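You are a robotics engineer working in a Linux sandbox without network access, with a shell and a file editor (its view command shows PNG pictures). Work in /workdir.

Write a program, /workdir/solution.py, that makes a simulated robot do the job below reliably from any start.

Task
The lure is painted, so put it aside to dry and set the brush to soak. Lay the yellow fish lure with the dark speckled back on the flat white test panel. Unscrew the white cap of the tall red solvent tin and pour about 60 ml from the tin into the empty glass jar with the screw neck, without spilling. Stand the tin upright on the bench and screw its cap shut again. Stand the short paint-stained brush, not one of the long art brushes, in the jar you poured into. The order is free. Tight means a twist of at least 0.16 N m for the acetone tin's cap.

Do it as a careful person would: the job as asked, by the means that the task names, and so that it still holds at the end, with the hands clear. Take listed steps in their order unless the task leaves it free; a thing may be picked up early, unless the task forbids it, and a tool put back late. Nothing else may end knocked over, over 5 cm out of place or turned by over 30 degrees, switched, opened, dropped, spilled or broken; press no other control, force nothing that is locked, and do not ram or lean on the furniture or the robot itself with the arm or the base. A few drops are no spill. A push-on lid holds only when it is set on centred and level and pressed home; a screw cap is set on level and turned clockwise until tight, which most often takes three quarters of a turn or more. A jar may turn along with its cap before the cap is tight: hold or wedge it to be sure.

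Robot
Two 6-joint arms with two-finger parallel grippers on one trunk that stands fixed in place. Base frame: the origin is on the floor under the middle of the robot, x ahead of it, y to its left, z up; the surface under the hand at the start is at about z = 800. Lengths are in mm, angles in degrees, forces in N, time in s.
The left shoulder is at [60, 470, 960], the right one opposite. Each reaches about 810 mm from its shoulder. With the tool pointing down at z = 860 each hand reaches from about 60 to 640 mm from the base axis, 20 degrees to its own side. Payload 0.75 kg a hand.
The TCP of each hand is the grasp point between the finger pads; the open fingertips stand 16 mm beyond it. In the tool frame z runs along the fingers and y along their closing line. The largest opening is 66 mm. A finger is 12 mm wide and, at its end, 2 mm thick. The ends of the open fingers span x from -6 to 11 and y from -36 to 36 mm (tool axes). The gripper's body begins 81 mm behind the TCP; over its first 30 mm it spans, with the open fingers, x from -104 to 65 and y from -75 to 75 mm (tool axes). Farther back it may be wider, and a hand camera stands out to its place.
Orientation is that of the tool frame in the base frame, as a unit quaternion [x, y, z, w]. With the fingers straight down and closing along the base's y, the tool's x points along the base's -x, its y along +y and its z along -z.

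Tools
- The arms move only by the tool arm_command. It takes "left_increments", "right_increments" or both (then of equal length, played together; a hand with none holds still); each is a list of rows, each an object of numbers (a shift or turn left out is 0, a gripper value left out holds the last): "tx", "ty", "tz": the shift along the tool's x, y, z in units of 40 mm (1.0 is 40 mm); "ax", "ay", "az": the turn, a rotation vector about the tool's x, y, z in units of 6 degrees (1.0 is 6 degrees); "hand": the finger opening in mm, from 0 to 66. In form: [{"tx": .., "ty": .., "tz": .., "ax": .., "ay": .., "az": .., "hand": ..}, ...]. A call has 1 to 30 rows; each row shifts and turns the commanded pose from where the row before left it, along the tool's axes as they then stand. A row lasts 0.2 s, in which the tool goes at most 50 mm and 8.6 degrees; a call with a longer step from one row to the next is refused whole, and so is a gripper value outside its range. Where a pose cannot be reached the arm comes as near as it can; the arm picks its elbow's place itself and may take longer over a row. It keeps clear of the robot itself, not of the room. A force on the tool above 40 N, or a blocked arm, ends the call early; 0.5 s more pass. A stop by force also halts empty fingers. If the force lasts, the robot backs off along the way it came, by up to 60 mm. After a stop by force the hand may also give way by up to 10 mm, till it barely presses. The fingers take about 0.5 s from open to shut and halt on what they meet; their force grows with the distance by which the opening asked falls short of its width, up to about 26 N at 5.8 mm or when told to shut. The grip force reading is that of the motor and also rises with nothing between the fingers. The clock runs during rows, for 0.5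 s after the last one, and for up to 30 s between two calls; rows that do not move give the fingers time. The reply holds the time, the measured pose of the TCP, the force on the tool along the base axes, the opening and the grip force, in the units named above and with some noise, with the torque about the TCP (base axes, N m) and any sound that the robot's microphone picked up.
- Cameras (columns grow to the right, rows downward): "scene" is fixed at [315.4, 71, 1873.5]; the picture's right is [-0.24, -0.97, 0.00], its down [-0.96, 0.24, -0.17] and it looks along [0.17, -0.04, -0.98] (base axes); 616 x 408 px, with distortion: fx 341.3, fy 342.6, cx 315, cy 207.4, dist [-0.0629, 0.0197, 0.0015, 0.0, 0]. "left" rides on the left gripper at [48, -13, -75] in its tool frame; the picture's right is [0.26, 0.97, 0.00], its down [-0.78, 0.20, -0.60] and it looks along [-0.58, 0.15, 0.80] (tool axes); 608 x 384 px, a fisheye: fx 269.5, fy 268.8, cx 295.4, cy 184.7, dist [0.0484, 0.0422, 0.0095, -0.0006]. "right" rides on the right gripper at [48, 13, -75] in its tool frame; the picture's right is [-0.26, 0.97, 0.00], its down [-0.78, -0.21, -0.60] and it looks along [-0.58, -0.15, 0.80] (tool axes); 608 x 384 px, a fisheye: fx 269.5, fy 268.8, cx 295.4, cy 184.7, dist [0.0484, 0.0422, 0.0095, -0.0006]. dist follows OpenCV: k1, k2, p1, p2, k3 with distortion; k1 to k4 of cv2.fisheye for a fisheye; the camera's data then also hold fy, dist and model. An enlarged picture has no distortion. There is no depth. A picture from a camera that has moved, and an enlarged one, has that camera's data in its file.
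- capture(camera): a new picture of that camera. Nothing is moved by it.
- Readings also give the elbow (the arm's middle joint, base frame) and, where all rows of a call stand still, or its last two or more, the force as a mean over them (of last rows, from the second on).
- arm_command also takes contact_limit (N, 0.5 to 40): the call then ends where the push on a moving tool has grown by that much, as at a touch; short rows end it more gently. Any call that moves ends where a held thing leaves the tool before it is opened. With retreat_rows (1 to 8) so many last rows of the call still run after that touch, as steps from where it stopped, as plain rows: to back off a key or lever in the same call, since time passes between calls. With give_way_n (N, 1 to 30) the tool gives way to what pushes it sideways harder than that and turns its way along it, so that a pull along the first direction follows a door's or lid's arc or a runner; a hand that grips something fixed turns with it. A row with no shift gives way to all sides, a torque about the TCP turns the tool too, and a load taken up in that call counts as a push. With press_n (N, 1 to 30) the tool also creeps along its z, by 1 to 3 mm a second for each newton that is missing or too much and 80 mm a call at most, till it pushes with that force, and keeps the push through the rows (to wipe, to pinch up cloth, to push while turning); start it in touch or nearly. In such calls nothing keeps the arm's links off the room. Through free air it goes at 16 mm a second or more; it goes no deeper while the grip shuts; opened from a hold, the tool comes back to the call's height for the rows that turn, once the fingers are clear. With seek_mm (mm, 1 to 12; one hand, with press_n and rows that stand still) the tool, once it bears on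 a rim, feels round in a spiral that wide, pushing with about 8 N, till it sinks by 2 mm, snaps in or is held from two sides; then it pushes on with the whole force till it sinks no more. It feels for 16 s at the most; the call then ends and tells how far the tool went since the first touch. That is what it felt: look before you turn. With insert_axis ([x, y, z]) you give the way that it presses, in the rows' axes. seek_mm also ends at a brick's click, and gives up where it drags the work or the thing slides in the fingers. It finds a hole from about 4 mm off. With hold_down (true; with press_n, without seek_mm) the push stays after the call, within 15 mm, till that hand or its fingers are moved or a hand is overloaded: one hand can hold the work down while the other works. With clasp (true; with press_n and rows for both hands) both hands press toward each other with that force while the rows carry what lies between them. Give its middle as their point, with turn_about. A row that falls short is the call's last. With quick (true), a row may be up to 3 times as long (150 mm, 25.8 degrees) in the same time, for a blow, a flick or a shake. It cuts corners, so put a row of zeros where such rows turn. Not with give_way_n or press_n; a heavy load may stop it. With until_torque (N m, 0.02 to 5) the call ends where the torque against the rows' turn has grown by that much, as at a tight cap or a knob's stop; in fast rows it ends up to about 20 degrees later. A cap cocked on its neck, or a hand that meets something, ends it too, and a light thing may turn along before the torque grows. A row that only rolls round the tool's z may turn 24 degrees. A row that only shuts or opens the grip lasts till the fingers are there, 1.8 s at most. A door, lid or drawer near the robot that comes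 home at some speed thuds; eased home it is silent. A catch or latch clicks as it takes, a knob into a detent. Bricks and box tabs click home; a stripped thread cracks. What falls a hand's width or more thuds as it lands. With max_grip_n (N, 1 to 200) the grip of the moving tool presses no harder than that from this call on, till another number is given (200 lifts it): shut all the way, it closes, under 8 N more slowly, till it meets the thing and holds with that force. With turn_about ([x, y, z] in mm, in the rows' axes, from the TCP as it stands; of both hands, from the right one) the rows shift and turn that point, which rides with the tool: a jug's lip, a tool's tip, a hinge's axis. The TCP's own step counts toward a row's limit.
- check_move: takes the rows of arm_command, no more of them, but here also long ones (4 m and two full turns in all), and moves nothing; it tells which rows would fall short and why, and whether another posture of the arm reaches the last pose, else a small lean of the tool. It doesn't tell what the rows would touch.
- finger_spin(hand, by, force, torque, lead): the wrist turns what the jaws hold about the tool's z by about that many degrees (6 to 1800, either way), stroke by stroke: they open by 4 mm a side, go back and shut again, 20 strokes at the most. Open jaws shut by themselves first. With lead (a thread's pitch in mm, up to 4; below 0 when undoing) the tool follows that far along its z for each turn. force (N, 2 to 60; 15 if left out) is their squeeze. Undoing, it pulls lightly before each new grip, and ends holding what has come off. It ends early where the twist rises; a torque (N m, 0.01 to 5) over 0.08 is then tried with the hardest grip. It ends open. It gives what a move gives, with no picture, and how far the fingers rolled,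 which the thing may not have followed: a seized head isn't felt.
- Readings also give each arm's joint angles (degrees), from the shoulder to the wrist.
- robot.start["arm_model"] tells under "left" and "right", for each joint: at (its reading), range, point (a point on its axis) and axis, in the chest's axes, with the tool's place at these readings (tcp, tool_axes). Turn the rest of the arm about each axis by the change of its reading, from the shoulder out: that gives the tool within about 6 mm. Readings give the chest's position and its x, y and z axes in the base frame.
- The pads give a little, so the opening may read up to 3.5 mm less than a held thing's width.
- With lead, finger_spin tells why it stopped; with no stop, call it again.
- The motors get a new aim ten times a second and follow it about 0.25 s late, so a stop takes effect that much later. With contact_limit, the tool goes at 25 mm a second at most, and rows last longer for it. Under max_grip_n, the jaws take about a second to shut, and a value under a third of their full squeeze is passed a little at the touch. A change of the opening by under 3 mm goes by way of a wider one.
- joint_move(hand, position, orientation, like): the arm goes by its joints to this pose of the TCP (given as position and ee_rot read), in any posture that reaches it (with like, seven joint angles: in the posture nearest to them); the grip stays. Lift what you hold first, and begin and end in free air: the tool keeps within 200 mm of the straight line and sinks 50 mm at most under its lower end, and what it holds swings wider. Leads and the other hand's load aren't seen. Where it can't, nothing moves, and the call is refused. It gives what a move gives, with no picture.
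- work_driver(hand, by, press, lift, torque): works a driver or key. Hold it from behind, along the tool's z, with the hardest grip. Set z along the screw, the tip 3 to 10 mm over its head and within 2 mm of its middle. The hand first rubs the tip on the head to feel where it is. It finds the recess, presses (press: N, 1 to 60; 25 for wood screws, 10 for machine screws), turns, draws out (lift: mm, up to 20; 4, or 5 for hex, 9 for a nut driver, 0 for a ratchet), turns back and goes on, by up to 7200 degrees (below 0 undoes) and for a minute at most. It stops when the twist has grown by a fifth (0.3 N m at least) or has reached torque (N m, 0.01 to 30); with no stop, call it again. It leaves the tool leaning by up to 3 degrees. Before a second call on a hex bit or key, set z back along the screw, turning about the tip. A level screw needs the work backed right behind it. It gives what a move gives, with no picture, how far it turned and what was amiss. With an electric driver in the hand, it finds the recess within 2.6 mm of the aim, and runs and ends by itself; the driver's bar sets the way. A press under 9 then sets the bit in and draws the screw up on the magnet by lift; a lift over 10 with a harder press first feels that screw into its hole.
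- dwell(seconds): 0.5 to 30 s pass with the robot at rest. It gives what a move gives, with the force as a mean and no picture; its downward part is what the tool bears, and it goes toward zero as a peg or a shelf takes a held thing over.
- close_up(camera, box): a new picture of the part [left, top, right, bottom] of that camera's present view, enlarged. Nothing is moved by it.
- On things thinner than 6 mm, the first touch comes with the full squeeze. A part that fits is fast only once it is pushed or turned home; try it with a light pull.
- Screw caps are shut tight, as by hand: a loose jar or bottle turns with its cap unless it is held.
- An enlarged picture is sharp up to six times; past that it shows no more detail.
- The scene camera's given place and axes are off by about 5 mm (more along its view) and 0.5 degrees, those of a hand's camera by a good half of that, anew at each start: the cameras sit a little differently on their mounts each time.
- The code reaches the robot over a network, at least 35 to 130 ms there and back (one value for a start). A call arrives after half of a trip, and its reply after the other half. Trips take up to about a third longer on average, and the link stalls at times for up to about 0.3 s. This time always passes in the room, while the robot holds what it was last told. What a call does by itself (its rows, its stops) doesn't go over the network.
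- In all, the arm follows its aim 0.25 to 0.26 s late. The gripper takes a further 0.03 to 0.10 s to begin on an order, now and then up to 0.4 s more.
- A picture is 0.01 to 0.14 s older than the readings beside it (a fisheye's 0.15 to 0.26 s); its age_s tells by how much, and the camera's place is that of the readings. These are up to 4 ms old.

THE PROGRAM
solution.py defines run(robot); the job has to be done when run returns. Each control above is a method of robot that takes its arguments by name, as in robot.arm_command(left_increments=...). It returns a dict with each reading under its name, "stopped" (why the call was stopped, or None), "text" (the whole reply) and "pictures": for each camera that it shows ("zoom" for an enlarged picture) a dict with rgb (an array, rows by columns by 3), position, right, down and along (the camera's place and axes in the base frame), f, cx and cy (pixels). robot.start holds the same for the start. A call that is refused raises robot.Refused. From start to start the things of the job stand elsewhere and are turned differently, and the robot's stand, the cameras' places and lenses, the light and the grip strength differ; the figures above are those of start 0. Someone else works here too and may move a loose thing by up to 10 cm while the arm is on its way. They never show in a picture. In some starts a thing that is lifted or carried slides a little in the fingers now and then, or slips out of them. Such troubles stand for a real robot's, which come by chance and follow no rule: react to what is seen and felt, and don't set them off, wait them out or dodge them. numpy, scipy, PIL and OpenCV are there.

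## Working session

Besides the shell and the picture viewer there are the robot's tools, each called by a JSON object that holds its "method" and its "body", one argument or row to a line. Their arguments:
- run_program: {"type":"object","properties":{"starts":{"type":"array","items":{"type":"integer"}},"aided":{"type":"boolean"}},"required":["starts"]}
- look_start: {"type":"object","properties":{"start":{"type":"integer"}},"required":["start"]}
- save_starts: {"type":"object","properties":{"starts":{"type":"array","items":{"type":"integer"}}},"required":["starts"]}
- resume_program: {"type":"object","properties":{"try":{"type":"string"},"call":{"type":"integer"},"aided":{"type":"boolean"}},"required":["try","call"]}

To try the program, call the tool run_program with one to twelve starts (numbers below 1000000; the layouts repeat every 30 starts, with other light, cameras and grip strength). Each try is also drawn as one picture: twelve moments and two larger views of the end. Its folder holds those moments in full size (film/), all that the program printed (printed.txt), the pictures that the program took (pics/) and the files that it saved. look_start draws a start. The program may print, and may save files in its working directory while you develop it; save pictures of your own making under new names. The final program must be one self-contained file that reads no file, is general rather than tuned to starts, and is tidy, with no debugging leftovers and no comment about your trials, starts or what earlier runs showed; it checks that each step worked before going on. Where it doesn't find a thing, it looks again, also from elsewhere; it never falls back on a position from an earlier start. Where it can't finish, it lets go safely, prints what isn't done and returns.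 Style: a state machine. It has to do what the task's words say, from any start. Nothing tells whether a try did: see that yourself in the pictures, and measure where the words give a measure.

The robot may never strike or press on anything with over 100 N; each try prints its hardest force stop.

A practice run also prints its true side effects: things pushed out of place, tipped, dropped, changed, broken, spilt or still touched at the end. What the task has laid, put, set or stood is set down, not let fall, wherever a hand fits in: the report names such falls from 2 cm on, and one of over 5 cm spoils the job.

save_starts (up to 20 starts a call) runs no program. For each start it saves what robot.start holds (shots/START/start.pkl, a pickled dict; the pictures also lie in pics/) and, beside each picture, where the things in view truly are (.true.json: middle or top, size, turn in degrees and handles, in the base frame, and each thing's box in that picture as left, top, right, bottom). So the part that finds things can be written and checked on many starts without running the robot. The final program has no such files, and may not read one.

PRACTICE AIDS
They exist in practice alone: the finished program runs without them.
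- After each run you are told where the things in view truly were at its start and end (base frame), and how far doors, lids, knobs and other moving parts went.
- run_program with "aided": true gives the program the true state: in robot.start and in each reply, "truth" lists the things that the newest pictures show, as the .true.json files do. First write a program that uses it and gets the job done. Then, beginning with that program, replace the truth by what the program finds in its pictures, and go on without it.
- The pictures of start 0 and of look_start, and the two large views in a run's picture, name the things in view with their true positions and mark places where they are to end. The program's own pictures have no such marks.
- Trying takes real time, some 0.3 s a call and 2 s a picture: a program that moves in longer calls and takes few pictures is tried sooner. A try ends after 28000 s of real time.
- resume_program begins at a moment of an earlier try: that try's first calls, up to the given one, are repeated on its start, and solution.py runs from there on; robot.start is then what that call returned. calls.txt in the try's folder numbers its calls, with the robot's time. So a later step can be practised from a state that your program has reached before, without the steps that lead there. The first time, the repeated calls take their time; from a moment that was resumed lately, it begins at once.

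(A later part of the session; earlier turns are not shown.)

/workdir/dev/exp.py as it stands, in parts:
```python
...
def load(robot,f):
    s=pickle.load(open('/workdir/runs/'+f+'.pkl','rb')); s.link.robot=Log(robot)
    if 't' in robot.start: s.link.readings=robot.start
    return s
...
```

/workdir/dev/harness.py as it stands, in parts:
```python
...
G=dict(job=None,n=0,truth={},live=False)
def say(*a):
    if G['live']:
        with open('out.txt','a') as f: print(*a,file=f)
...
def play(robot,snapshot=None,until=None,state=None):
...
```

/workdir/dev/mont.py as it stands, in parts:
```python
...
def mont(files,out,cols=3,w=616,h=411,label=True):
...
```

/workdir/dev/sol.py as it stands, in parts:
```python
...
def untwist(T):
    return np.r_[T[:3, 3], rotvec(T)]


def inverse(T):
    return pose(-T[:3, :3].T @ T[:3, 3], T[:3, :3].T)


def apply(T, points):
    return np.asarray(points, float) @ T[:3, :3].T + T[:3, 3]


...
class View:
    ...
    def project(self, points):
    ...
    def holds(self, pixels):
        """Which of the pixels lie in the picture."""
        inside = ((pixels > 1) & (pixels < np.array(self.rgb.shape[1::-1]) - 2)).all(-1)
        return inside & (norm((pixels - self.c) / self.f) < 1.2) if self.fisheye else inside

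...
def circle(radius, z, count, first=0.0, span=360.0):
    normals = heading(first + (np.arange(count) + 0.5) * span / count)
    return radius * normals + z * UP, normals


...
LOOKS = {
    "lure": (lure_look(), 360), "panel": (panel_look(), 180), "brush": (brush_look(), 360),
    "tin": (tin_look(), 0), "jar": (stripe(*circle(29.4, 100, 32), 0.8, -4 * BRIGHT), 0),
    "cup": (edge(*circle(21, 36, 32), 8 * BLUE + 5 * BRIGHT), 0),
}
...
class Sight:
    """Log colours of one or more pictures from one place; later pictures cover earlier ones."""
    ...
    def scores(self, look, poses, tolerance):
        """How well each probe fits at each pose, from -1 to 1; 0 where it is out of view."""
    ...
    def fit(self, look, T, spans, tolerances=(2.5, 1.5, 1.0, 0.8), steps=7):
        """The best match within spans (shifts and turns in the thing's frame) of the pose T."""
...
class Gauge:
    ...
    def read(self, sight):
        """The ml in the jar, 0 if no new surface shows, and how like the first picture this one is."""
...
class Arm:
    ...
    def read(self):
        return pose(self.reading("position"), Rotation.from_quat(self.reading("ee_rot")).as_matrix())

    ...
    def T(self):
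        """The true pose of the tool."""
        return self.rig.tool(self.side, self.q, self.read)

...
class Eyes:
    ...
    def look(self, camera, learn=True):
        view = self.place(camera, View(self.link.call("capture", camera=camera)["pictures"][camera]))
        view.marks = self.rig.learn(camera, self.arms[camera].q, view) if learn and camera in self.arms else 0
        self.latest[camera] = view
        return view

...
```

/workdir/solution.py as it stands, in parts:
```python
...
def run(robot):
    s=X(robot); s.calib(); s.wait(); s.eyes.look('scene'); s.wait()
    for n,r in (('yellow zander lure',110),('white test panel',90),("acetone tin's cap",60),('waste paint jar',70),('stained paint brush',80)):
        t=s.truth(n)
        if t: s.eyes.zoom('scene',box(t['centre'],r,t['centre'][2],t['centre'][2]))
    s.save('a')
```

```bash
cd /workdir && sed -n 1,300p src/40_job.py
```

```text
# ---------------------------------------------------------------- the job

SEARCHED = (190, -540), (800, 580)      # the part of the bench that the hands can reach
EXTENT = {"lure": 90, "panel": 65, "brush": 60, "tin": 45, "jar": 40}
TOP = {"lure": 10, "panel": 4, "brush": 3, "tin": 175, "jar": 100}
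FOUND = 0.55                            # least score of a thing that counts as seen
WOUND = 166.0                           # how far the wrist rolls either way
THREAD = 3.7                            # pitch of the cap's thread
PORTION = 60.0                          # ml to pour


def square(centre, half, *heights):
    return np.array([[centre[0] + x, centre[1] + y, z] for x in (-half, half) for y in (-half, half) for z in heights])


def flat(point, yaw, z=BENCH):
    return pose(at_height(point, z), rot([0, 0, yaw]))


def backed(T, by):
    """The tool pose drawn back level, away from where the fingers point."""
    return shifted(T, -by * unit(at_height(T[:3, 2], 0)))


def pouring(jar, yaw, tilt):
    """The tin's pose, tipped to the right of the heading yaw, with its lip just over the jar's middle."""
    s, c = np.sin(np.radians(tilt)), np.cos(np.radians(tilt))
    height = 110 + 26 * c + 13 * s + max(0, 36 - 26 * s + 13 * c) * c / s
    axes = rot([0, 0, yaw]) @ rot([tilt, 0, 0])
    return pose(jar + 2 * heading(yaw - 90) + height * UP - axes @ [0, -12, 172], axes)


class Bench:
    """What every step needs: the arms, the cameras and the places of the things."""

    def __init__(self, robot):
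        self.link = Link(robot)
        chest = np.array(robot.start["chest position"])
        self.rig = Rig({side: Chain(robot.start["arm_model"][side], chest) for side in ("left", "right")})
        arms = {side: Arm(self.link, self.rig, side) for side in ("left", "right")}
        self.left, self.right = arms["left"], arms["right"]
        self.eyes, self.space = Eyes(self.link, self.rig, arms), Space(arms)
        self.things = self.space.things
        self.overview = None

    def park(self, arm):
        """Takes the arm out of the scene camera's view."""
        q = arm.solve(pose([230, -560 * arm.chain.sign, 1110], aim(0, 90)))
        q[5] = np.clip(arm.q[5], -WOUND, WOUND)
        if abs(arm.q - q).max() > 8:
            self.space.go(arm, q)

    def withdraw(self, arm):
        """Parks an arm whose hand should be empty, going up first."""
        arm.held = None
        if arm.T[2, 3] < BENCH + 60:
            arm.grip(min(66, arm.width + 16))
            arm.move(shifted(arm.T, 70 * UP))
        self.park(arm)

    def survey(self):
        """Enlarged pictures of the whole work area from the scene camera."""
        views = [self.eyes.look("scene")]
        for y in (-400, -130, 140, 410):
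            views.append(self.eyes.zoom("scene", square([640, y], 140, BENCH)))
            views.append(self.eyes.zoom("scene", square([360, y], 145, BENCH, BENCH + 140 * (abs(y) < 200))))
        return [view for view in views if view]

    def take_stock(self, views):
        self.overview = Sight(*(self.eyes.place("scene", view) for view in views))
        held = self.left.held, self.right.held
        for name in EXTENT:
            matches = [] if name in held else self.overview.search(name, *SEARCHED)
            if matches and matches[0].whole > FOUND:
                self.things[name] = matches[0].T
        for index, match in enumerate(self.overview.search("cup", *SEARCHED, count=6)):
            if match.whole > FOUND:
                self.things[f"cup {index}"] = match.T

    def sights(self, name):
        """Ever wider looks for a thing: where it was, all over the bench, then with the hand cameras."""
        if name in self.things:
            centre = self.things[name][:2, 3]
            for reach in (25, 120):
                view = self.eyes.zoom("scene", square(centre, EXTENT[name] + reach, BENCH + TOP[name]))
                if view:
                    yield Sight(view), centre - reach, centre + reach
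        yield Sight(*self.survey()), *SEARCHED
        for arm in (self.left, self.right):
            if arm.held != "tin":
                for x, y in ((380, 250), (400, 50)):
                    point = [x, -y * arm.chain.sign, 1070]
                    self.space.go(arm, arm.solve(pose(point, aim(arm.facing(point), 85))))
                    yield Sight(self.eyes.look(arm.side)), *SEARCHED
                self.park(arm)

    def locate(self, name):
        for sight, low, high in self.sights(name):
            matches = sight.search(name, low, high, count=4)
            if matches and matches[0].whole > FOUND:
                self.things[name] = matches[0].T
                return matches[0].T
        raise Trouble(f"the {name} is nowhere to be seen")

    def confirm(self, name, view, whole=-1.0, part=0.7):
        """Checks in a picture that the thing is still in its place, and refines its pose."""
        look, turn = LOOKS[name]
        spans = [12, 12, 0, 0, 0, 6 * bool(turn)]
        match = view and Sight(view).fit(look, self.things[name], spans, steps=13)
        if not match or match.whole < whole or match.part < part:
            raise Trouble(f"the {name} is not where it was")
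        self.things[name] = match.T
        return match.T

    def clasp(self, arm, name, T, least, most):
        """Shuts the hand on the thing at the pose T and checks the width."""
        if not least < arm.grip(0) < most:
            raise Trouble(f"the {arm.side} hand has not got the {name}")
        arm.held, arm.hold, arm.firm = name, inverse(arm.T) @ T, least
        self.things.pop(name, None)

    def release(self, arm, opening):
        name, T = arm.held, arm.T @ arm.hold
        arm.grip(opening)
        arm.held = None
        if name in POSTS:
            self.things[name] = flat(T[:3, 3], bearing(T[:3, 0]))

    def calibrate(self):
        for arm in (self.left, self.right):
            self.park(arm)
        views = self.survey()
        self.rig.map = BenchMap(views)
        self.take_stock(views)
        for arm in (self.left, self.right):
            matched = 0
            for y, z, yaw, pitch, roll in [(250, 1050, 0, 85, 0), (100, 1070, -35, 50, -100), (100, 1070, 35, 50, 100),
                                           (100, 1070, 0, 60, 160), (50, 1090, 0, 25, 90)]:
                point = [400, -y * arm.chain.sign, z]
                self.space.go(arm, arm.solve(pose(point, aim(arm.facing(point) + yaw, pitch, roll))))
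                matched += self.eyes.look(arm.side).marks > 0
            self.park(arm)
            if matched < 3:
                raise Trouble(f"the {arm.side} camera's pictures do not match the bench")
        self.take_stock(views)
        return "pick_lure"


class LureSteps(Bench):
    """The left hand lays the lure on the panel."""

    def lure_places(self, hold):
        """Tool poses that lay the lure's centre of mass on the panel's middle, with their costs."""
        panel = self.things["panel"]
        for turn in range(0, 360, 12):
            T = panel @ twist([0, 0, 4, 0, 0, turn]) @ pose([8, 0, 0]) @ inverse(hold)
            cost = self.space.strain(self.left, [shifted(T, 70 * UP), T], ignore=("lure", "panel"),
                                     opening=60, load=("lure", hold))
            yield cost + 8 * np.sin(np.radians(turn)) ** 2, T

    def lure_grips(self, lure):
        for pitch in (90, 78, 66, 54, 44):
            for yaw, roll in ((0, 0), (180, 0), (0, 180), (180, 180))[:2 if pitch == 90 else 4]:
                axes = aim(yaw, pitch, roll)
                grip = pose([-13, 2, 9] - 10 * axes[:, 2], axes)
                T = lure @ grip
                cost = self.space.strain(self.left, [shifted(T, 100 * UP), T], ignore=("lure", "panel"), opening=64)
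                if cost < np.inf:
                    placing = min(option[0] for option in self.lure_places(inverse(grip)))
                    yield cost + placing + (90 - pitch) / 4, grip

    def pick_lure(self):
        arm = self.left
        self.withdraw(arm)
        lure = self.locate("lure")
        if "panel" in self.things and norm(apply(inverse(self.things["panel"]) @ lure, [-8, 0, 0])) < 22:
            self.confirm("panel", self.eyes.zoom("scene", square(lure[:3, 3], 90, BENCH)), part=0.85)
            self.done.add("lure")
            return "take_tin"
        self.locate("panel")
        grip = cheapest(self.lure_grips(lure), "pick up the lure")
        arm.grip(64)
        self.space.go(arm, arm.solve(shifted(lure @ grip, 100 * UP)))
        lure = self.confirm("lure", self.eyes.look("left"), whole=0.15)
        arm.move(shifted(lure @ grip, 25 * UP))
        arm.settle(shifted(lure @ grip, 25 * UP), 2.5)
        arm.move(lure @ grip, speed=50)
        self.clasp(arm, "lure", lure, 30, 46)
        arm.move(shifted(arm.T, 70 * UP), speed=70)
        return "lay_lure"

    def lay_lure(self):
        arm = self.left
        if not arm.holding():
            return "pick_lure"
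        T = cheapest(self.lure_places(arm.hold), "lay down the lure")
        on_panel = inverse(self.things["panel"]) @ T
        self.space.go(arm, arm.solve(shifted(T, 70 * UP)))
        try:
            T = self.confirm("panel", self.eyes.look("left"), part=0.6) @ on_panel
        except Trouble:
            self.park(arm)
            self.locate("panel")
            raise
        arm.move(shifted(T, 15 * UP), speed=70)
        arm.settle(shifted(T, 15 * UP), 3)
        arm.move(shifted(T, -1.5 * UP), speed=30)
        self.release(arm, 58)
        arm.move(shifted(T, 70 * UP), speed=70)
        return "pick_lure"


class TinSteps(Bench):
    """The right hand holds and pours the tin; the left hand works the cap and watches the level."""

    def over_cap(self, top, wrist):
        """The left arm's posture straight over a point, with its wrist rolled that far."""
        q = self.left.solve(pose(top, aim(self.left.facing(top), 90)))
        if q is None:
            raise Trouble("the left hand can't reach the cap")
        return np.r_[q[:5], wrist]

    def cap_strain(self, foot):
        axes = aim(self.left.facing(foot), 90)
        return self.space.strain(self.left, [pose(foot + z * UP, axes) for z in (235, 174)], ignore=("tin",))

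    def tin_grips(self, foot, pitch, height):
        """Tool poses that hold the tin standing at foot, with their costs."""
        for turn in range(-60, 61, 10):
            T = pose(foot + height * UP, aim(self.right.facing(foot) + turn, pitch))
            poses = [backed(T, 85), backed(T, 40), T]
            yield self.space.strain(self.right, poses, ignore=("tin",), opening=66) + turn ** 2 / 100, T

    def cluttered(self, foot):
        """The share of the surroundings of a point that did not look like the bare bench."""
        bench = np.median(self.overview.sample(grid(np.arange(330, 480, 10), np.arange(-400, 400, 20), BENCH))[0], (0, 1))
        offsets = np.linspace(-40, 40, 9)
        colours = self.overview.sample(grid(foot[0] + offsets, foot[1] + offsets, BENCH))[0] - bench
        return np.mean((abs(colours @ BLUE) > 0.2) | (abs(colours @ RED) > 0.12) | (colours @ BRIGHT < -0.7))

    def work_spots(self):
        """Tool poses that stand the held tin where both hands can work on it, with their costs."""
        arm = self.right
        here = (arm.T @ arm.hold)[:3, 3]
        spots = [(foot, 200 * self.cluttered(foot))
                 for foot in grid(np.arange(300, 441, 20), np.arange(0, 241, 20), BENCH).reshape(-1, 3)]
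        for foot, cost in spots + [(foot, 0) for foot in self.stands]:
            cost += self.cap_strain(foot) + norm(foot - here) / 50
            if cost < np.inf:
                T = flat(foot, arm.facing(foot)) @ inverse(arm.hold)
                level = pose(foot + 85 * UP, aim(arm.facing(foot), 8))
                cost += self.space.strain(arm, [T], opening=66)
                cost += self.space.strain(arm, [backed(level, 85), backed(level, 40), level], opening=66, load=(None, None))
                yield cost, T

    def stand_tin(self):
        """Carries the tin to a work spot and presses it lightly onto the bench."""
        arm = self.right
        T = cheapest(self.work_spots(), "stand the tin")
        self.space.carry(arm, shifted(T, 18 * UP), T[2, 3] + 22)
        arm.settle(shifted(T, 18 * UP), 2)
        arm.move(shifted(T, -7 * UP), speed=25)
        self.stands = [(T @ arm.hold)[:3, 3]]

    def leave_tin(self):
        arm = self.right
        if arm.held == "tin":
            arm.move(arm.T, speed=25)
            self.release(arm, 66)
        if "tin" in self.things and norm((self.things["tin"] - arm.T)[:2, 3]) < 70 and arm.T[2, 3] < BENCH + 180:
            arm.grip(66)
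            arm.move(backed(arm.T, 80), speed=60)
        self.withdraw(arm)

    def tin_from_side(self, tin, spans):
        """Matches the tin's outline and label in a picture of the right camera."""
        view = self.eyes.look("right")
        eye = apply(inverse(tin), view.eye)
        label, outward = circle(26, 128, 14, -55, 110)
        look = np.vstack([flanks(26, range(84, 126, 6), norm(eye[:2]), 3 * RED), flanks(26, range(30, 70, 8), norm(eye[:2])),
                          edge(label, UP, 3 * RED)])
        look[:, :4] = look[:, :4] @ rot([0, 0, bearing(eye)]).T
        return Sight(view).fit(look, tin, spans, steps=13)

    def take_tin(self):
        arm = self.right
        self.withdraw(self.left)
        self.leave_tin()
        self.locate("jar")
        foot = self.locate("tin")[:3, 3]
        options = [(cost, (T, True)) for cost, T in self.tin_grips(foot, 8, 85)]
        options += [(cost + 45, (T, False)) for cost, T in self.tin_grips(foot, 45, 122)]
        T, level = cheapest(options, "take hold of the tin")
        tin = flat(foot, bearing(T[:3, 2]))
        grip = inverse(tin) @ T
        arm.grip(66)
        self.space.go(arm, arm.solve(backed(T, 85)))
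        match = self.tin_from_side(tin, [12, 15, 0, 0, 0, 0])
        if match.whole < 0.2:
            raise Trouble("the tin is not where it was")
```

```bash
cd /workdir && sed -n 300,600p src/40_job.py
```

```text
            raise Trouble("the tin is not where it was")
        tin = tin @ pose(untwist(inverse(tin) @ match.T)[:3] * [0.5, 1, 0])
        arm.move(backed(tin @ grip, 50), speed=70)
        arm.settle(backed(tin @ grip, 50), 2)
        arm.move(tin @ grip, speed=50)
        arm.settle(tin @ grip, 1.5)
        self.clasp(arm, "tin", tin, 45, 55)
        arm.hold[1, 3] = 0.0
        self.stands = [foot]
        if level and self.cap_strain(foot) < 6:
            arm.move(shifted(arm.T, -6 * UP), speed=25)
        else:
            self.stand_tin()
        return "uncap" if level else "take_tin"

    def cap_top(self, near):
        """Where the left camera sees the middle of the cap's top."""
        view = self.eyes.look("left")
        match = Sight(view).fit(edge(*circle(15.1, 0, 60)), pose(near), [9, 9, 7, 0, 0, 0], (1.5, 1.0, 0.6, 0.4), 13)
        if match.part < 0.5:
            raise Trouble("the cap is not where it should be")
        return match.T[:3, 3]

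    def grip_cap(self, wrist):
        """Takes a fresh, centred grip on the cap, with the wrist rolled that far."""
        arm = self.left
        top = apply(self.right.T @ self.right.hold, [0, 0, 177])
        arm.held = None
        arm.grip(50)
        if norm(arm.T[:3, 3] - top) < 20:
            arm.roll(arm.chain.sign * (wrist - arm.q[5]), 22)
            arm.follow([], rest=1)
        else:
            self.space.go(arm, self.over_cap(top + 45 * UP, wrist))
            top = self.cap_top(top)
            arm.move(arm.forward(self.over_cap(top + 3 * UP, wrist)), speed=50, rest=1)
        top = self.cap_top(top)
        arm.settle(arm.forward(self.over_cap(top - UP, wrist)), 1.0)
        self.clasp(arm, "cap", flat(top, bearing(arm.T[:3, 0]), top[2]), 26, 33)
        return top[2]

    def uncap(self):
        arm = self.left
        for stroke in range(5):
            height = self.grip_cap(-WOUND)
            self.shut_height = self.shut_height or height
            arm.move(shifted(arm.T, 0.5 * UP))
            if arm.roll(-2 * WOUND, 8.4, THREAD):
                continue
            if stroke > 0:
                arm.move(shifted(arm.T, 12 * UP), speed=25)
                if apply(inverse(self.right.T @ self.right.hold) @ arm.T @ arm.hold, [0, 0, 0])[2] > 187:
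                    arm.move(shifted(arm.T, 40 * UP), speed=50)
                    return "pour"
                arm.move(arm.T)
        raise Trouble("the cap does not come off")

    def pour_ways(self, jar):
        arm = self.right
        for turn in range(-60, 61, 6):
            yaw = arm.facing(jar) + turn
            beside = flat(jar + 100 * heading(yaw + 90), yaw, BENCH + 30)
            tins = [beside, between(beside, pouring(jar, yaw, 45), 0.5)] + [pouring(jar, yaw, t) for t in (45, 70, 100)]
            poses = [T @ inverse(arm.hold) for T in tins]
            yield self.space.strain(arm, poses, ignore=("jar",)) + turn ** 2 / 150, (yaw, poses)

    def lookouts(self, jar, sweep):
        """Poses of the left hand whose camera sees the jar's floor from low down, with their costs."""
        arm = self.left
        bodies = [np.vstack(self.space.body(self.right, self.right.solve(T))) for T in sweep]
        for distance in (240, 300, 360, 420):
            for side in range(54, 150, 8):
                axes = aim(side + 180, 24)
                eye = jar + distance * heading(side) + max(92, 0.27 * distance) * UP
                T = pose(eye - axes @ [48, -13, -75], axes)
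                cost = self.space.strain(arm, [T])
                if cost < np.inf and apart(np.vstack(self.space.body(arm, arm.solve(T))), np.vstack(bodies)) > 25:
                    rays = np.vstack([np.column_stack([np.linspace(jar + 30 * heading(side + s), eye, 16), np.zeros(16)])
                                      for s in (-90, 0, 90)])
                    view = min(self.space.clearance(rays, ("jar", "brush", "panel")), apart(rays, np.vstack(bodies[2:])))
                    yield cost + 4 * max(0, 8 - view) + abs(distance - 300) / 30, T

    def pour(self):
        arm = self.right
        self.park(self.left)
        jar = self.locate("jar")[:3, 3]
        yaw, sweep = cheapest(self.pour_ways(jar), "pour into the jar")
        lookout = cheapest(self.lookouts(jar, sweep), "watch the jar")
        self.space.carry(arm, sweep[0], sweep[0][2, 3])
        self.space.go(self.left, self.left.solve(lookout))
        try:
            jar = self.confirm("jar", self.eyes.zoom("scene", square(jar, 60, BENCH + 100)))[:3, 3]
            self.tip(jar, yaw)
        finally:
            if angle((arm.T @ arm.hold)[:3, 2], UP) > 20:
                arm.move(*(pouring(jar, yaw, tilt) @ inverse(arm.hold) for tilt in (45,)), sweep[0], spin=25)
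            self.park(self.left)
            self.stand_tin()
        self.done.add("pour")
        return "seat_cap"

    def tip(self, jar, yaw):
        """Tips the tin step by step, till the jar holds the portion."""
        arm = self.right

        def tool(tilt):
            return pouring(jar, yaw, tilt) @ inverse(arm.hold)

        def glance():
            return Sight(self.eyes.zoom("left", square(jar, 42, BENCH - 12, BENCH + 66)))

        tilt = 45.0
        arm.move(tool(tilt), spin=20, rest=1)
        self.eyes.look("right")
        arm.settle(tool(tilt), 2)
        self.eyes.look("left")
        gauge = Gauge(glance(), jar)
        last = 0.0
        for _ in range(40):
            if self.poured < 5:
                step = 8.0 if tilt < 60 else 4.0
            else:
                step = np.clip((PORTION - self.poured - 0.5 * (self.poured - last)) / 13, 0, 3)
            tilt += step
            arm.move(tool(tilt), spin=5, rest=5)
            last, (self.poured, likeness) = self.poured, gauge.read(glance())
            if self.poured > PORTION - 3 or tilt > 100:
                break
        arm.move(tool(tilt - 10), tool(tilt - 20), spin=15, rest=6)
        gauge.read(glance())

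    def seat_cap(self):
        """Sets the held cap onto the neck, down to the start of the thread."""
        arm = self.left
        tin = self.right.T @ self.right.hold
        aside = arm.forward(self.over_cap(apply(tin, [0, 0, 222]), WOUND)) @ pose([-18, 0, 0])
        self.space.go(arm, arm.solve(aside))
        sight = Sight(self.eyes.look("left"))
        fine = (1.5, 1.0, 0.6, 0.4)
        cap = sight.fit(np.vstack([edge(*circle(15.1, 0, 48)), edge(*circle(15.5, -19, 16, -60, 100))]),
                        arm.T @ arm.hold, [5, 2, 6, 0, 10, 0], fine)
        neck = sight.fit(np.vstack([edge(*circle(11.5, 172, 36), -2 * BRIGHT), edge(*circle(26, 146, 36))]),
                         flat(tin[:3, 3], 0, tin[2, 3]), [10, 10, 5, 0, 0, 0], fine, 13)
        mouth = apply(inverse(arm.T) @ cap.T, [0, 0, -19])
        T = arm.forward(self.over_cap(apply(neck.T, [0, 0, 177]), WOUND)) @ pose(-mouth)
        arm.move(shifted(T, 8 * UP), T, speed=40)
        arm.settle(T, 0.8)
        arm.rows([{"tx": 0.0}] * 10, press_n=8, seek_mm=4)
        arm.resync()
        if apply(arm.T, mouth)[2] > neck.T[2, 3] + 167:
            arm.move(shifted(arm.T, 30 * UP), speed=40)
            raise Trouble("the cap has not found the neck")
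        return "tighten"

    def tighten(self):
        """Turns the cap till a fresh grip meets the twist again at once."""
        arm, met = self.left, False
        for stroke in range(7):
            if stroke or not arm.holding():
                height = self.grip_cap(arm.q[5] if met and arm.q[5] > -100 else WOUND)
                arm.move(shifted(arm.T, -2 * UP))
            before = arm.q[5]
            stopped = arm.roll(40 if met else before + WOUND, 2 if met else 6, THREAD, until_torque=0.3)
            if met and stopped and "torque" in stopped and before - arm.q[5] < 25:
                break
            met = bool(stopped) and "torque" in stopped
        else:
            raise Trouble("the cap does not come tight")
        self.release(arm, 50)
        arm.move(shifted(arm.T, 50 * UP), speed=60)
        self.park(arm)
        self.leave_tin()
        self.done.add("cap")
        return "pick_brush"


class BrushSteps(Bench):
    """The right hand stands the brush in the jar, bristles down."""

    def brush_places(self, hold):
        arm, jar = self.right, self.things["jar"][:3, 3]
        crook = angle(hold[:3, 0], [0, 0, 1])
        pitch = max(90 - crook, min(20, 106 - crook))
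        for turn in range(-75, 76, 15):
            axes = aim(arm.facing(jar) + turn, pitch, 0 if hold[0, 0] > 0 else 180)
            middle, along = axes @ apply(hold, [0, 0, 3]), axes @ hold[:3, 0]
            T = pose(jar + (8 - 58.5 * along[2]) * UP - middle, axes)
            cost = self.space.strain(arm, [shifted(T, 115 * UP), T], ignore=("jar", "brush"), opening=20, load=("brush", hold))
            yield cost + max(0, 30 - pitch) + turn ** 2 / 500, T

    def brush_grips(self, brush):
        for pitch in (48, 56, 64, 72, 80, 90, 100):
            for roll in (0, 180):
                axes = aim(0, pitch, roll)
                grip = pose([-42, 0, 3] - 13.5 * axes[:, 2] - 2 * axes[:, 0], axes)
                T = brush @ grip
                cost = self.space.strain(self.right, [shifted(T, 70 * UP), T], ignore=("brush",), opening=30)
                if cost < np.inf:
                    yield cost + min(option[0] for option in self.brush_places(inverse(grip))), grip

    def pick_brush(self):
        arm = self.right
        self.withdraw(arm)
        self.locate("jar")
        brush = self.locate("brush")
        grip = cheapest(self.brush_grips(brush), "pick up the brush")
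        arm.grip(30)
        self.space.go(arm, arm.solve(shifted(brush @ grip, 70 * UP)))
        brush = self.confirm("brush", self.eyes.look("right"), part=0.5)
        T = brush @ grip
        arm.move(shifted(T, 14 * UP), speed=70)
        arm.settle(shifted(T, 14 * UP), 1.5)
        arm.move(shifted(T, -4 * UP), speed=25)
        self.clasp(arm, "brush", brush, 0.8, 9)
        arm.move(shifted(arm.T, 70 * UP), speed=60)
        return "soak_brush"

    def soak_brush(self):
        arm = self.right
        if not arm.holding():
            return "pick_brush"
        T = cheapest(self.brush_places(arm.hold), "bring the brush to the jar")
        self.space.go(arm, arm.solve(shifted(T, 115 * UP)))
        self.eyes.look("right")
        self.eyes.zoom("scene", square(self.things["jar"][:3, 3], 60, BENCH + 100))
        arm.settle(shifted(T, 115 * UP), 3)
        arm.move(T, speed=50)
        arm.grip(18)
        arm.held = None
        arm.move(shifted(backed(T, 25), 20 * UP), shifted(backed(T, 30), 80 * UP), speed=50)
        self.park(arm)
        self.eyes.zoom("scene", square(self.things["jar"][:3, 3], 60, BENCH, BENCH + 100))
        self.done.add("brush")
        return "finish"


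class Job(LureSteps, TinSteps, BrushSteps):
    """The state machine. A state gives the next one; if it fails, it is tried again."""

    def __init__(self, robot):
        super().__init__(robot)
        self.done, self.stands, self.poured, self.shut_height = set(), [], 0.0, None

    def work(self, state="calibrate"):
        failures = 0
        while state != "finish" and failures < 4:
            try:
                state = self.step(state)
            except Trouble as trouble:
                print(state, trouble)
                failures += 1

    def step(self, state):
        return getattr(self, state)()


def run(robot):
    Job(robot).work()
```

```bash
cd /workdir && cat dev/harness.py dev/build.py dev/plan0.py dev/mont.py; cat solution.py; ls runs
```

```text
"""Runs dev/sol.py with logging: out.txt (trace), log.pkl (calls), sNNN_state.pkl (job snapshots), views.pkl"""
import sys; sys.path.insert(0,'/workdir/dev')
import sol, pickle, time, traceback, inspect
from sol import *
np.set_printoptions(precision=1,suppress=True,linewidth=220)
NAMES={'lure':'yellow zander lure','panel':'white test panel','tin':'acetone tin','cap':"acetone tin's cap",'jar':'waste paint jar','brush':'stained paint brush'}
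MID={'lure':10,'panel':2,'tin':86,'cap':-9.5,'jar':50,'brush':3}
G=dict(job=None,n=0,truth={},live=False)
def say(*a):
    if G['live']:
        with open('out.txt','a') as f: print(*a,file=f)
def caller(k=2): return '/'.join(f.function for f in inspect.stack(0)[k:k+5][::-1] if f.function not in('call','rows','step','work','run','wrap','go_','<genexpr>'))
class Log:
    def __init__(s,robot): s.r=robot; s.start=robot.start; s.Refused=robot.Refused; s.f=open('log.pkl','wb'); s.see(robot.start)
    def see(s,r):
        out=''
        for t in r.get('truth',[]):
            for k,v in NAMES.items():
                if t['name']==v:
                    new=[*t['centre'],t['yaw'],t['tilt']]
                    if new!=G['truth'].get(k):
                        out+=' %s%s'%(k,[int(x) for x in new])
                        for A in (G['job'].left,G['job'].right) if G['job'] else ():
                            if A.held==k: out+='e%s'%(np.array(t['centre'])-apply(A.T@A.hold,[0,0,MID[k]])).round().astype(int).tolist()
                    G['truth'][k]=new
        return out.replace(', ',',')
    def __getattr__(s,n):
        def call(**k):
            try: r=getattr(s.r,n)(**k)
            except s.Refused as e: say('REFUSED',n,caller(),e); raise
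            G['n']+=1; J=G['job']
            pickle.dump((n,k,{a:b for a,b in r.items() if a!='pictures'},G['n']),s.f); s.f.flush()
            if 't' in r:
                J.link.readings=r; A=J.left if 'left_increments' in k or k.get('hand')=='left' else J.right
                say('  %d %.0f %s %s p%s e%.1f q%s w%.1f F%.0f M%.2f/%.2f%s %s'%(G['n'],r['t'],caller(),A.side[0],A.T[:3,3],gap(A.T,A.forward(A.goal))[0],A.q.round().astype(int),A.width,norm(A.reading('contact_force')),J.left.reading('moment')[2],J.right.reading('moment')[2],s.see(r),{a:b for a,b in r.items() if 'sound' in a or 'heard' in a or (a=='stopped' and b)} or ''))
            else:
                m=s.see(r)
                if m: say('  %d'%G['n'],n,m)
            return r
        return call
def hook(cls,name,after):
    f=getattr(cls,name)
    def wrap(self,*a,**k):
        r=f(self,*a,**k); after(self,r,*a,**k); return r
    setattr(cls,name,wrap)
def keep(self,v,camera,*a,**k):
    if v is None or not G['live']: return
    J=G['job']; who=caller(3)
    if hasattr(v,'marks') and camera!='scene': say('  %d look'%G['n'],who,camera,'marks',v.marks)
    with open('views.pkl','ab') as f: pickle.dump(dict(n=G['n'],who=who,camera=camera,view=v,truth=dict(G['truth']),things=dict(J.things),t=J.link.readings['t'],arms={A.side:dict(T=A.T,hold=A.hold.copy(),held=A.held,q=A.q,w=A.width) for A in (J.left,J.right)}),f)
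def fitted(self,m,look,T,*a,**k):
    who=caller(3)
    if G['live'] and 'search' not in who: say('    fit',who,'%.2f %.2f'%m[1:],m.T[:3,3],'d',untwist(inverse(T)@m.T))
def searched(self,ms,name,*a,**k):
    if ms: say('    search',name,['%.2f'%m.whole for m in ms[:4]],ms[0].T[:2,3],'%.0f'%bearing(ms[0].T[:3,0]),'err',ms[0].T[:2,3]-G['truth'][name][:2] if name in G['truth'] else '')
def gauged(self,r,*a,**k):
    if G['live']: R=G['job'].right; say('    GAUGE',np.round(r,2).tolist(),'tilt %.1f'%angle((R.T@R.hold)[:3,2],UP))
hook(Eyes,'look',keep); hook(Eyes,'zoom',keep); hook(Sight,'fit',fitted); hook(Sight,'search',searched); hook(Gauge,'read',gauged)
_step=Job.step
class Stop(BaseException): pass
def step(self,state):
    rb=self.link.robot; self.link.robot=None
    if G.get('snap',True) and state!='calibrate':
        big=self.overview,self.rig.map
        if G.get('big') is not self.overview: pickle.dump(big,open('big.pkl','wb')); G['big']=self.overview
        self.overview=self.rig.map=None; pickle.dump((self,G['truth']),open('s%03d_%s.pkl'%(G['n'],state),'wb')); self.overview,self.rig.map=big
    self.link.robot=rb
    say('STATE',state,'call',G['n'],'t',self.link.readings['t'],'cpu %.0f'%time.process_time())
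    if state==G.get('until'): raise Stop
    try: return _step(self,state)
    except Trouble as e: say('TROUBLE',state,e); raise
Job.step=step
def play(robot,snapshot=None,until=None,state=None):
    G['live']=True; G['until']=until; log=Log(robot)
    try:
        if snapshot:
            d,f=snapshot.split('/'); job,G['truth']=pickle.load(open('/workdir/runs/%s.pkl'%snapshot,'rb')); job.overview,job.rig.map=pickle.load(open('/workdir/runs/%s/big.pkl'%d,'rb'))
            job.link.robot=log; G['n']=int(f[1:4]); G['job']=job
            if 't' in robot.start: job.link.readings=robot.start
            job.work(state or f[5:])
        else:
            G['job']=Job(log); G['job'].work()
        say('END',G['job'].done,'call',G['n'])
    except Stop: pass
    except Exception: say('CRASH',traceback.format_exc()); print('CRASH')
import glob,sys
src='\n\n'.join(open(f).read() for f in sorted(glob.glob('/workdir/src/*.py')))
open('/workdir/dev/sol.py','w').write(src)
if 'final' in sys.argv: open('/workdir/solution.py','w').write(src)
"""Offline check of the planners on the true layouts."""
from harness import *
import common
class Fake:
    Refused=KeyError
def make(i):
    s,T=common.load(i); r=Fake(); r.start=s; J=Job(r)
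    for k,v in NAMES.items():
        if k!='cap':
            if v not in T: T.update(common.load(i+30)[1]) if i<10 else None
            if v not in T: return None
            J.things[k]=flat(T[v]['centre'],T[v]['yaw'])
    b=np.array(T['painting bench top']['top'])-[695,250,0]
    for j,c in enumerate(((535,15),(580,70),(600,-10))): J.things['cup %d'%j]=flat(b[:2]+c,0)
    J.cluttered=lambda foot:0.5*(foot[0]<b[0]+290)
    return J
def best(o): return min(o,key=lambda x:x[0],default=(np.inf,None))
def check(J):
    out=''
    c,g=best(J.lure_grips(J.things['lure'])); out+=' lure %.0f'%c
    if c<np.inf:
        out+=' p%.0f'%(90-angle(g[:3,2],-UP)); J.things['lure']=best(J.lure_places(inverse(g)))[1]@inverse(g)
    foot=J.things['tin'][:3,3]; c,T=best(J.tin_grips(foot,8,85)); c2,_=best(J.tin_grips(foot,45,122)); out+=' | tin %.0f steep %.0f cap %.0f'%(c,c2,J.cap_strain(foot))
    R=J.right; R.held='tin'; R.hold=inverse(pose([0,0,85],aim(0,8))); J.things.pop('tin'); J.stands=[foot]
    c,T=best(J.work_spots()); out+=' spot %.0f %s'%(c,T[:2,3] if T is not None else ''); spot=T
    jar=J.things['jar'][:3,3]; c,w=best(J.pour_ways(jar)); out+=' | pour %.0f'%c
    if c<np.inf:
        out+=' d%.0f'%(w[0]-R.facing(jar)); c,T=best(J.lookouts(jar,w[1])); out+=' watch %.0f %s'%(c,T[:3,3].round() if c<np.inf else '')
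    R.held=None; J.things['tin']=spot@R.hold
    c,g=best(J.brush_grips(J.things['brush'])); out+=' | brush %.0f'%c
    if c<np.inf: out+=' p%.0f %+.0f'%(angle(g[:3,2],[1,0,0]),np.sign(g[0,0]))
    return out
if __name__=='__main__':
    for i in range(30):
        J=make(i); t0=time.time()
        if J: print(i,check(J),'%.0fs'%(time.time()-t0))
import sys,cv2,numpy as np,glob
def mont(files,out,cols=3,w=616,h=411,label=True):
    ims=[]
    for f in files:
        im=cv2.imread(f) if isinstance(f,str) else f
        s=min(w/im.shape[1],h/im.shape[0]); im=cv2.resize(im,None,fx=s,fy=s,interpolation=cv2.INTER_AREA if s<1 else cv2.INTER_CUBIC)
        c=np.zeros((h,w,3),np.uint8); c[:im.shape[0],:im.shape[1]]=im[:h,:w]
        if label and isinstance(f,str): cv2.putText(c,'/'.join(f.split('/')[-3:])[-36:].replace('pics/',''),(3,12),0,0.4,(255,255,255),1)
        ims.append(c)
    while len(ims)%cols: ims.append(np.zeros((h,w,3),np.uint8))
    cv2.imwrite(out,np.vstack([np.hstack(ims[i:i+cols]) for i in range(0,len(ims),cols)]))
if __name__=='__main__':
    cols,w,h=map(int,sys.argv[1:4]); mont(sys.argv[4:],'/workdir/view/m.png',cols,w,h)
import sys; sys.path.insert(0,'/workdir/dev')
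import exp
from exp import *
exp.print=say
def run(robot):
    s=X(robot); s.calib(); s.wait(); s.eyes.look('scene'); s.wait()
    for n,r in (('yellow zander lure',110),('white test panel',90),("acetone tin's cap",60),('waste paint jar',70),('stained paint brush',80)):
        t=s.truth(n)
        if t: s.eyes.zoom('scene',box(t['centre'],r,t['centre'][2],t['centre'][2]))
    s.save('a')
003_start1
004_start10
004_start2
004_start3
005_start4
005_start5
006_start16
006_start17
006_start23
007_start17
008_start17
009_start17
010_start17
011_start17
012_start17
013_start30
013_start31
013_start32
013_start33
013_start34
013_start35
013_start36
013_start37
013_start38
013_start39
013_start40
013_start41
```

```bash
cd /workdir && cat > dev/use.py <<'EOF'
"""writes solution.py as a harness call: python3 dev/use.py [play arguments]"""
import sys,os
os.system('python3 /workdir/dev/build.py')
open('/workdir/solution.py','w').write("import sys; sys.path.insert(0,'/workdir/dev')\nfrom harness import play\ndef run(robot): play(robot%s)\n"%''.join(','+a for a in sys.argv[1:]))
EOF
python3 dev/use.py; cat solution.py; df -h /workdir | tail -1; du -sh runs
```

```text
import sys; sys.path.insert(0,'/workdir/dev')
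from harness import play
def run(robot): play(robot)
/dev/vda        252G  2.3G   79G   3% /
778M	runs
```

{"method": "run_program", "body": {
  "starts": [17],
  "aided": true
}}

```text
start 17: the program ran to its end; ended at 108 s after 60 calls; force stops 0; side effects: none; picture: runs/014_start17/film.png
truly, at the start (base frame, mm): yellow zander lure middle [511.0, 289.0, 810.0], turned -95.0 degrees; white test panel middle [676.0, 282.0, 802.0], turned -21.0 degrees; acetone tin middle [373.0, 134.0, 886.0], turned -12.0 degrees; waste paint jar middle [431.0, -133.0, 850.0], turned -85.0 degrees; painting bench top top [745.0, 300.0, 800.0], turned -90.0 degrees; stained paint brush middle [391.0, -34.0, 803.0], turned -33.0 degrees; acetone tin's cap middle [373.0, 134.0, 965.0], turned -12.0 degrees; china pot of red paint middle [590.0, -40.0, 815.0], turned -90.0 degrees; plastic mixing cup middle [585.0, 65.0, 821.0], turned -90.0 degrees
truly, at the end (base frame, mm): yellow zander lure middle [511.0, 289.0, 810.0], turned -95.0 degrees; white test panel middle [676.0, 282.0, 802.0], turned -21.0 degrees; acetone tin middle [373.0, 134.0, 886.0], turned -12.0 degrees; waste paint jar middle [431.0, -133.0, 850.0], turned -85.0 degrees; painting bench top top [745.0, 300.0, 800.0], turned -90.0 degrees; stained paint brush middle [391.0, -34.0, 803.0], turned -33.0 degrees; acetone tin's cap middle [373.0, 134.0, 965.0], turned -12.0 degrees; plastic mixing cup middle [630.0, 120.0, 821.0], turned -90.0 degrees; rinsing tub's lid middle [673.0, 501.0, 887.0], turned -90.0 degrees; rinsing tub middle [673.0, 501.0, 843.0], turned -90.0 degrees; plastic mixing cup middle [585.0, 65.0, 821.0], turned -90.0 degrees; plastic mixing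 cup middle [650.0, 40.0, 821.0], turned -90.0 degrees; china pot of red paint middle [590.0, -40.0, 815.0], turned -90.0 degrees; airbrush middle [930.0, 372.0, 808.0], turned 8.0 degrees; clean stirring stick middle [675.0, -80.0, 801.0], turned -94.0 degrees; clean stirring stick middle [691.0, -82.0, 801.0], turned -91.0 degrees
pick_lure the lure is not where it was
pick_lure the lure is not where it was
pick_lure the lure is not where it was
pick_lure the lure is not where it was
```

```bash
cd /workdir && cut -c1-200 runs/014_start17/out.txt | head -70
```

```text
STATE calibrate call 0 t 0.0 cpu 1
  1 3 park/go/follow l p[ 227.9  559.8 1111.5] e2.6 q[-29 -31 109   1 102  48] w66.0 F14 M-0.01/-0.03 
  2 4 calibrate/park/go/jump l p[ 228.6  560.  1110.5] e1.5 q[-28 -31 109   0 102  49] w66.0 F7 M-0.06/-0.06 
  3 5 park/go/follow l p[ 228.9  559.5 1110.4] e1.3 q[-28 -31 109   0 102  49] w66.0 F4 M-0.07/0.01 
  4 9 park/go/follow r p[ 229.8 -562.8 1108.4] e3.2 q[-30 -30 109   1 101  59] w66.0 F13 M-0.04/0.02 
  5 10 calibrate/park/go/jump r p[ 229.7 -560.2 1108.9] e1.2 q[-28 -30 109   0 102  61] w66.0 F6 M-0.06/0.06 
  6 11 park/go/follow r p[ 229.6 -560.1 1109. ] e1.1 q[-28 -30 109   0 102  61] w66.0 F6 M-0.09/0.05 
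    search lure ['0.65', '0.22', '0.19', '0.17'] [513.1 293.7] -96 err [2.1 4.7]
    search panel ['0.97', '0.97', '0.96', '0.15'] [675.4 286. ] 159 err [-0.6  4. ]
    search brush ['0.87', '0.39', '0.36', '0.33'] [394.4 -25.5] -33 err [3.4 8.5]
    search tin ['0.94', '0.26', '0.10', '0.08'] [375.8 138.9] 0 err [2.8 4.9]
    search jar ['0.80', '0.00', '0.00', '0.00'] [ 433.8 -123.7] 0 err [2.8 9.3]
    search cup ['0.87', '0.86', '0.85', '0.45'] [649.  46.] 0 err 
  16 21 calibrate/go/follow l p[ 401.   250.1 1050.1] e1.0 q[33  5 85  0 84  0] w66.0 F19 M0.05/0.04 
  17 look play/calibrate left marks 143
  18 27 calibrate/go/follow l p[ 400.   100.1 1068.4] e1.6 q[37  9 86 32 58 45] w66.0 F8 M-0.25/0.02 
  19 look play/calibrate left marks 150
  20 32 calibrate/go/follow l p[ 399.3   99.2 1066.4] e3.5 q[ 58   9  86 -32  58 -43] w66.0 F5 M0.17/0.03 
  21 look play/calibrate left marks 75
  22 36 calibrate/go/follow l p[ 401.1  100.5 1072. ] e2.3 q[  47    8   83    0   58 -159] w66.0 F9 M0.03/0.06 
  23 look play/calibrate left marks 58
  24 40 calibrate/go/follow l p[ 399.2   50.5 1090.6] e1.1 q[ 51   2 104   1   8 -90] w66.0 F18 M0.01/0.05 
  25 look play/calibrate left marks 26
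  26 45 park/go/follow l p[ 229.2  559.2 1109.8] e1.0 q[-28 -31 109   0 101 -91] w66.0 F14 M-0.02/0.01 
  27 49 calibrate/go/follow r p[ 399.7 -249.6 1051.6] e1.7 q[33  5 85  0 84  0] w66.0 F15 M-0.05/-0.04 
  28 look play/calibrate right marks 100
  29 55 calibrate/go/follow r p[ 399.2 -100.4 1067.6] e2.6 q[ 58   9  86 -32  58 -43] w66.0 F5 M-0.02/-0.25 
  30 look play/calibrate right marks 110
  31 60 calibrate/go/follow r p[ 400.7 -101.3 1065.7] e4.5 q[37  9 86 32 58 45] w66.0 F4 M-0.04/0.12 
  32 look play/calibrate right marks 135
  33 64 calibrate/go/follow r p[ 400.3  -99.7 1072.2] e2.3 q[ 47   8  82   0  57 161] w66.0 F6 M-0.01/0.00 
  34 look play/calibrate right marks 79
  35 68 calibrate/go/follow r p[ 399.4  -50.7 1091.1] e1.5 q[ 51   2 104  -1   8  92] w66.0 F18 M0.00/0.03 
  36 look play/calibrate right marks 116
  37 73 park/go/follow r p[ 228.9 -561.  1109.6] e1.5 q[-28 -31 109   0 101  92] w66.0 F12 M0.00/-0.07 
    search lure ['0.68', '0.36', '0.25', '0.19'] [507.3 288.8] -96 err [-3.7 -0.2]
    search panel ['0.98', '0.98', '0.98', '0.98'] [671.  280.8] 159 err [-5.  -1.2]
    search brush ['0.87', '0.42', '0.37', '0.35'] [387.3 -33.8] -33 err [-3.7  0.2]
    search tin ['0.95', '0.26', '0.15', '0.02'] [369.4 133.1] 0 err [-3.6 -0.9]
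    search jar ['0.84', '0.00', '0.00', '0.00'] [ 426.7 -132.6] 0 err [-4.3  0.4]
    search cup ['0.80', '0.72', '0.63', '0.49'] [644.5  38.9] 0 err 
STATE pick_lure call 37 t 73.1 cpu 20
    search lure ['0.70'] [506.8 288.8] -96 err [-4.2 -0.2]
    search panel ['0.98', '0.98', '0.98', '0.98'] [671. 281.] 159 err [-5. -1.]
  40 78 pick_lure/grip l p[ 226.5  558.3 1109.8] e4.1 q[-28 -31 109   0 101 -91] w66.0 F2 M0.01/-0.04 
  41 82 pick_lure/go/follow l p[510.2 305.3 918. ] e0.5 q[ 10  26  84  25  69 -94] w66.0 F18 M-0.11/-0.05 
  42 look play/pick_lure left marks 61
    fit pick_lure/confirm 0.12 0.94 [508.9 290.9 800. ] d [-2.3  1.8  0.   0.   0.  -0.8]
TROUBLE pick_lure the lure is not where it was
STATE pick_lure call 42 t 81.8 cpu 21
  43 86 park/go/follow l p[ 230.1  560.9 1109.5] e1.0 q[-28 -30 109   0 101 -94] w66.0 F13 M0.00/-0.06 
    search lure ['0.67'] [507.7 289. ] -96 err [-3.3 -0. ]
    search panel ['0.98', '0.98', '0.98', '0.98'] [671.7 281.1] 159 err [-4.3 -0.9]
  46 87 pick_lure/grip l p[ 229.8  560.8 1109.2] e1.2 q[-28 -30 109   0 101 -94] w66.0 F12 M-0.03/-0.08 
  47 90 pick_lure/go/follow l p[511.  305.6 918. ] e0.6 q[ 10  26  84  25  68 -93] w66.0 F18 M-0.21/-0.04 
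  48 look play/pick_lure left marks 71
    fit pick_lure/confirm 0.12 0.95 [508.9 291.  800. ] d [-2.1  1.   0.   0.   0.  -0.9]
TROUBLE pick_lure the lure is not where it was
STATE pick_lure call 48 t 90.4 cpu 22
  49 94 park/go/follow l p[ 230.7  560.9 1110.1] e1.0 q[-28 -30 108   0 101 -93] w66.0 F13 M0.02/-0.06 
    search lure ['0.70'] [508.1 288.8] -96 err [-2.9 -0.2]
    search panel ['0.99', '0.99', '0.98', '0.98'] [672.  280.9] 159 err [-4.  -1.1]
  52 96 pick_lure/grip l p[ 230.4  560.8 1109.8] e0.8 q[-28 -30 109   0 101 -93] w66.0 F12 M0.01/-0.03 
  53 99 pick_lure/go/follow l p[511.7 307.2 916.6] e2.3 q[ 10  26  84  25  68 -94] w66.0 F19 M-0.04/-0.03 
  54 look play/pick_lure left marks 59
    fit pick_lure/confirm 0.12 0.95 [509.2 291.  800. ] d [-2.3  0.9  0.   0.   0.  -0.9]
TROUBLE pick_lure the lure is not where it was
STATE pick_lure call 54 t 99.0 cpu 23
  55 103 park/go/follow l p[ 228.9  561.3 1109. ] e2.2 q[-28 -31 109   0 101 -95] w66.0 F13 M0.02/-0.04 
    search lure ['0.67'] [507.8 288.8] -96 err [-3.2 -0.2]
```

```bash
cd /workdir && python3 - <<'EOF'
import re
s=open('dev/harness.py').read()
s=s.replace("""    if G['live'] and 'search' not in who: say('    fit',who,'%.2f %.2f'%m[1:],m.T[:3,3],'d',untwist(inverse(T)@m.T))
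""","""    if G['live'] and 'search' not in who:
        say('    fit',who,'%.2f %.2f'%m[1:],m.T[:3,3],'d',untwist(inverse(T)@m.T))
        with open('fits.pkl','ab') as f: pickle.dump(dict(n=G['n'],who=who,look=look,T=T,m=m,view=self.layers[-1][0]),f)
""").replace("not in('call',","not in('call','play','follow',")
open('dev/harness.py','w').write(s)
EOF
cat > dev/fv.py <<'EOF'
"""fv.py RUN n1 n2 ... : draws the fits made at those call numbers (RUN may be repeated) -> view/m.png ; vN: plain view N"""
import sys,glob,pickle; sys.path.insert(0,'/workdir/dev')
from sol import *
from mont import mont
def items(run,name):
    out=[]
    with open(glob.glob('/workdir/runs/%s'%run)[0]+'/'+name,'rb') as f:
        while True:
            try: out.append(pickle.load(f))
            except EOFError: return out
def draw(view,look,T,T0=None,size=500,tol=0.8,label='',pad=25):
    P=apply(T,look[:,0]); px=view.project(P); sc=Sight(view).scores(look,T[None],tol)[0]
    H,W=view.rgb.shape[:2]; ok=view.holds(px)
    lo=np.clip(px[ok].min(0)-pad,0,[W,H]).astype(int); hi=np.clip(px[ok].max(0)+pad,0,[W,H]).astype(int)
    s=size/(hi-lo).max(); im=cv2.resize(view.rgb[lo[1]:hi[1],lo[0]:hi[0],::-1].astype(np.uint8),None,fx=s,fy=s,interpolation=cv2.INTER_CUBIC)
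    if T0 is not None:
        for p in view.project(apply(T0,look[:,0])): cv2.circle(im,tuple(((p-lo+.5)*s).astype(int).tolist()),1,(255,128,0),-1)
    for p,c in zip(px,sc): cv2.circle(im,tuple(((p-lo+.5)*s).astype(int).tolist()),2,(0,255,0) if c>.5 else (0,220,220) if c>.15 else (0,0,255),-1)
    cv2.putText(im,label,(3,12),0,0.45,(255,0,255),1)
    return im
if __name__=='__main__':
    ims=[]
    for a in sys.argv[1:]:
        if '_' in a: run=a; F=V=None; continue
        if a[0]=='v':
            V=V or items(run,'views.pkl')
            for v in V:
                if v['n']==int(a[1:]): im=v['view'].rgb[...,::-1].astype(np.uint8).copy(); cv2.putText(im,run+' '+a,(3,14),0,0.5,(255,0,255),1); ims.append(im)
        else:
            F=F or items(run,'fits.pkl')
            ims+=[draw(f['view'],f['look'],f['m'].T,f['T'],label='%s %d'%(run,f['n'])) for f in F if f['n']==int(a)]
    c=min(3,len(ims)) if len(ims)<10 else 4
    mont(ims,'/workdir/view/m.png',c,*((500,400) if c<4 else (400,300)))
EOF
python3 - <<'EOF'
import sys; sys.path.insert(0,'/workdir/dev')
from fv import *
V=items('014_start17','views.pkl')
ims=[]
for n in (38,42):
    v=[v for v in V if v['n']==n][0]
    m=Sight(v['view']).fit(LOOKS['lure'][0],v['things']['lure'],[12,12,0,0,0,6],steps=13)
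    ims.append(draw(v['view'],LOOKS['lure'][0],m.T,size=700,tol=1.5))
mont(ims,'/workdir/view/m.png',2,700,600)
EOF
```

```text
(no output)
```

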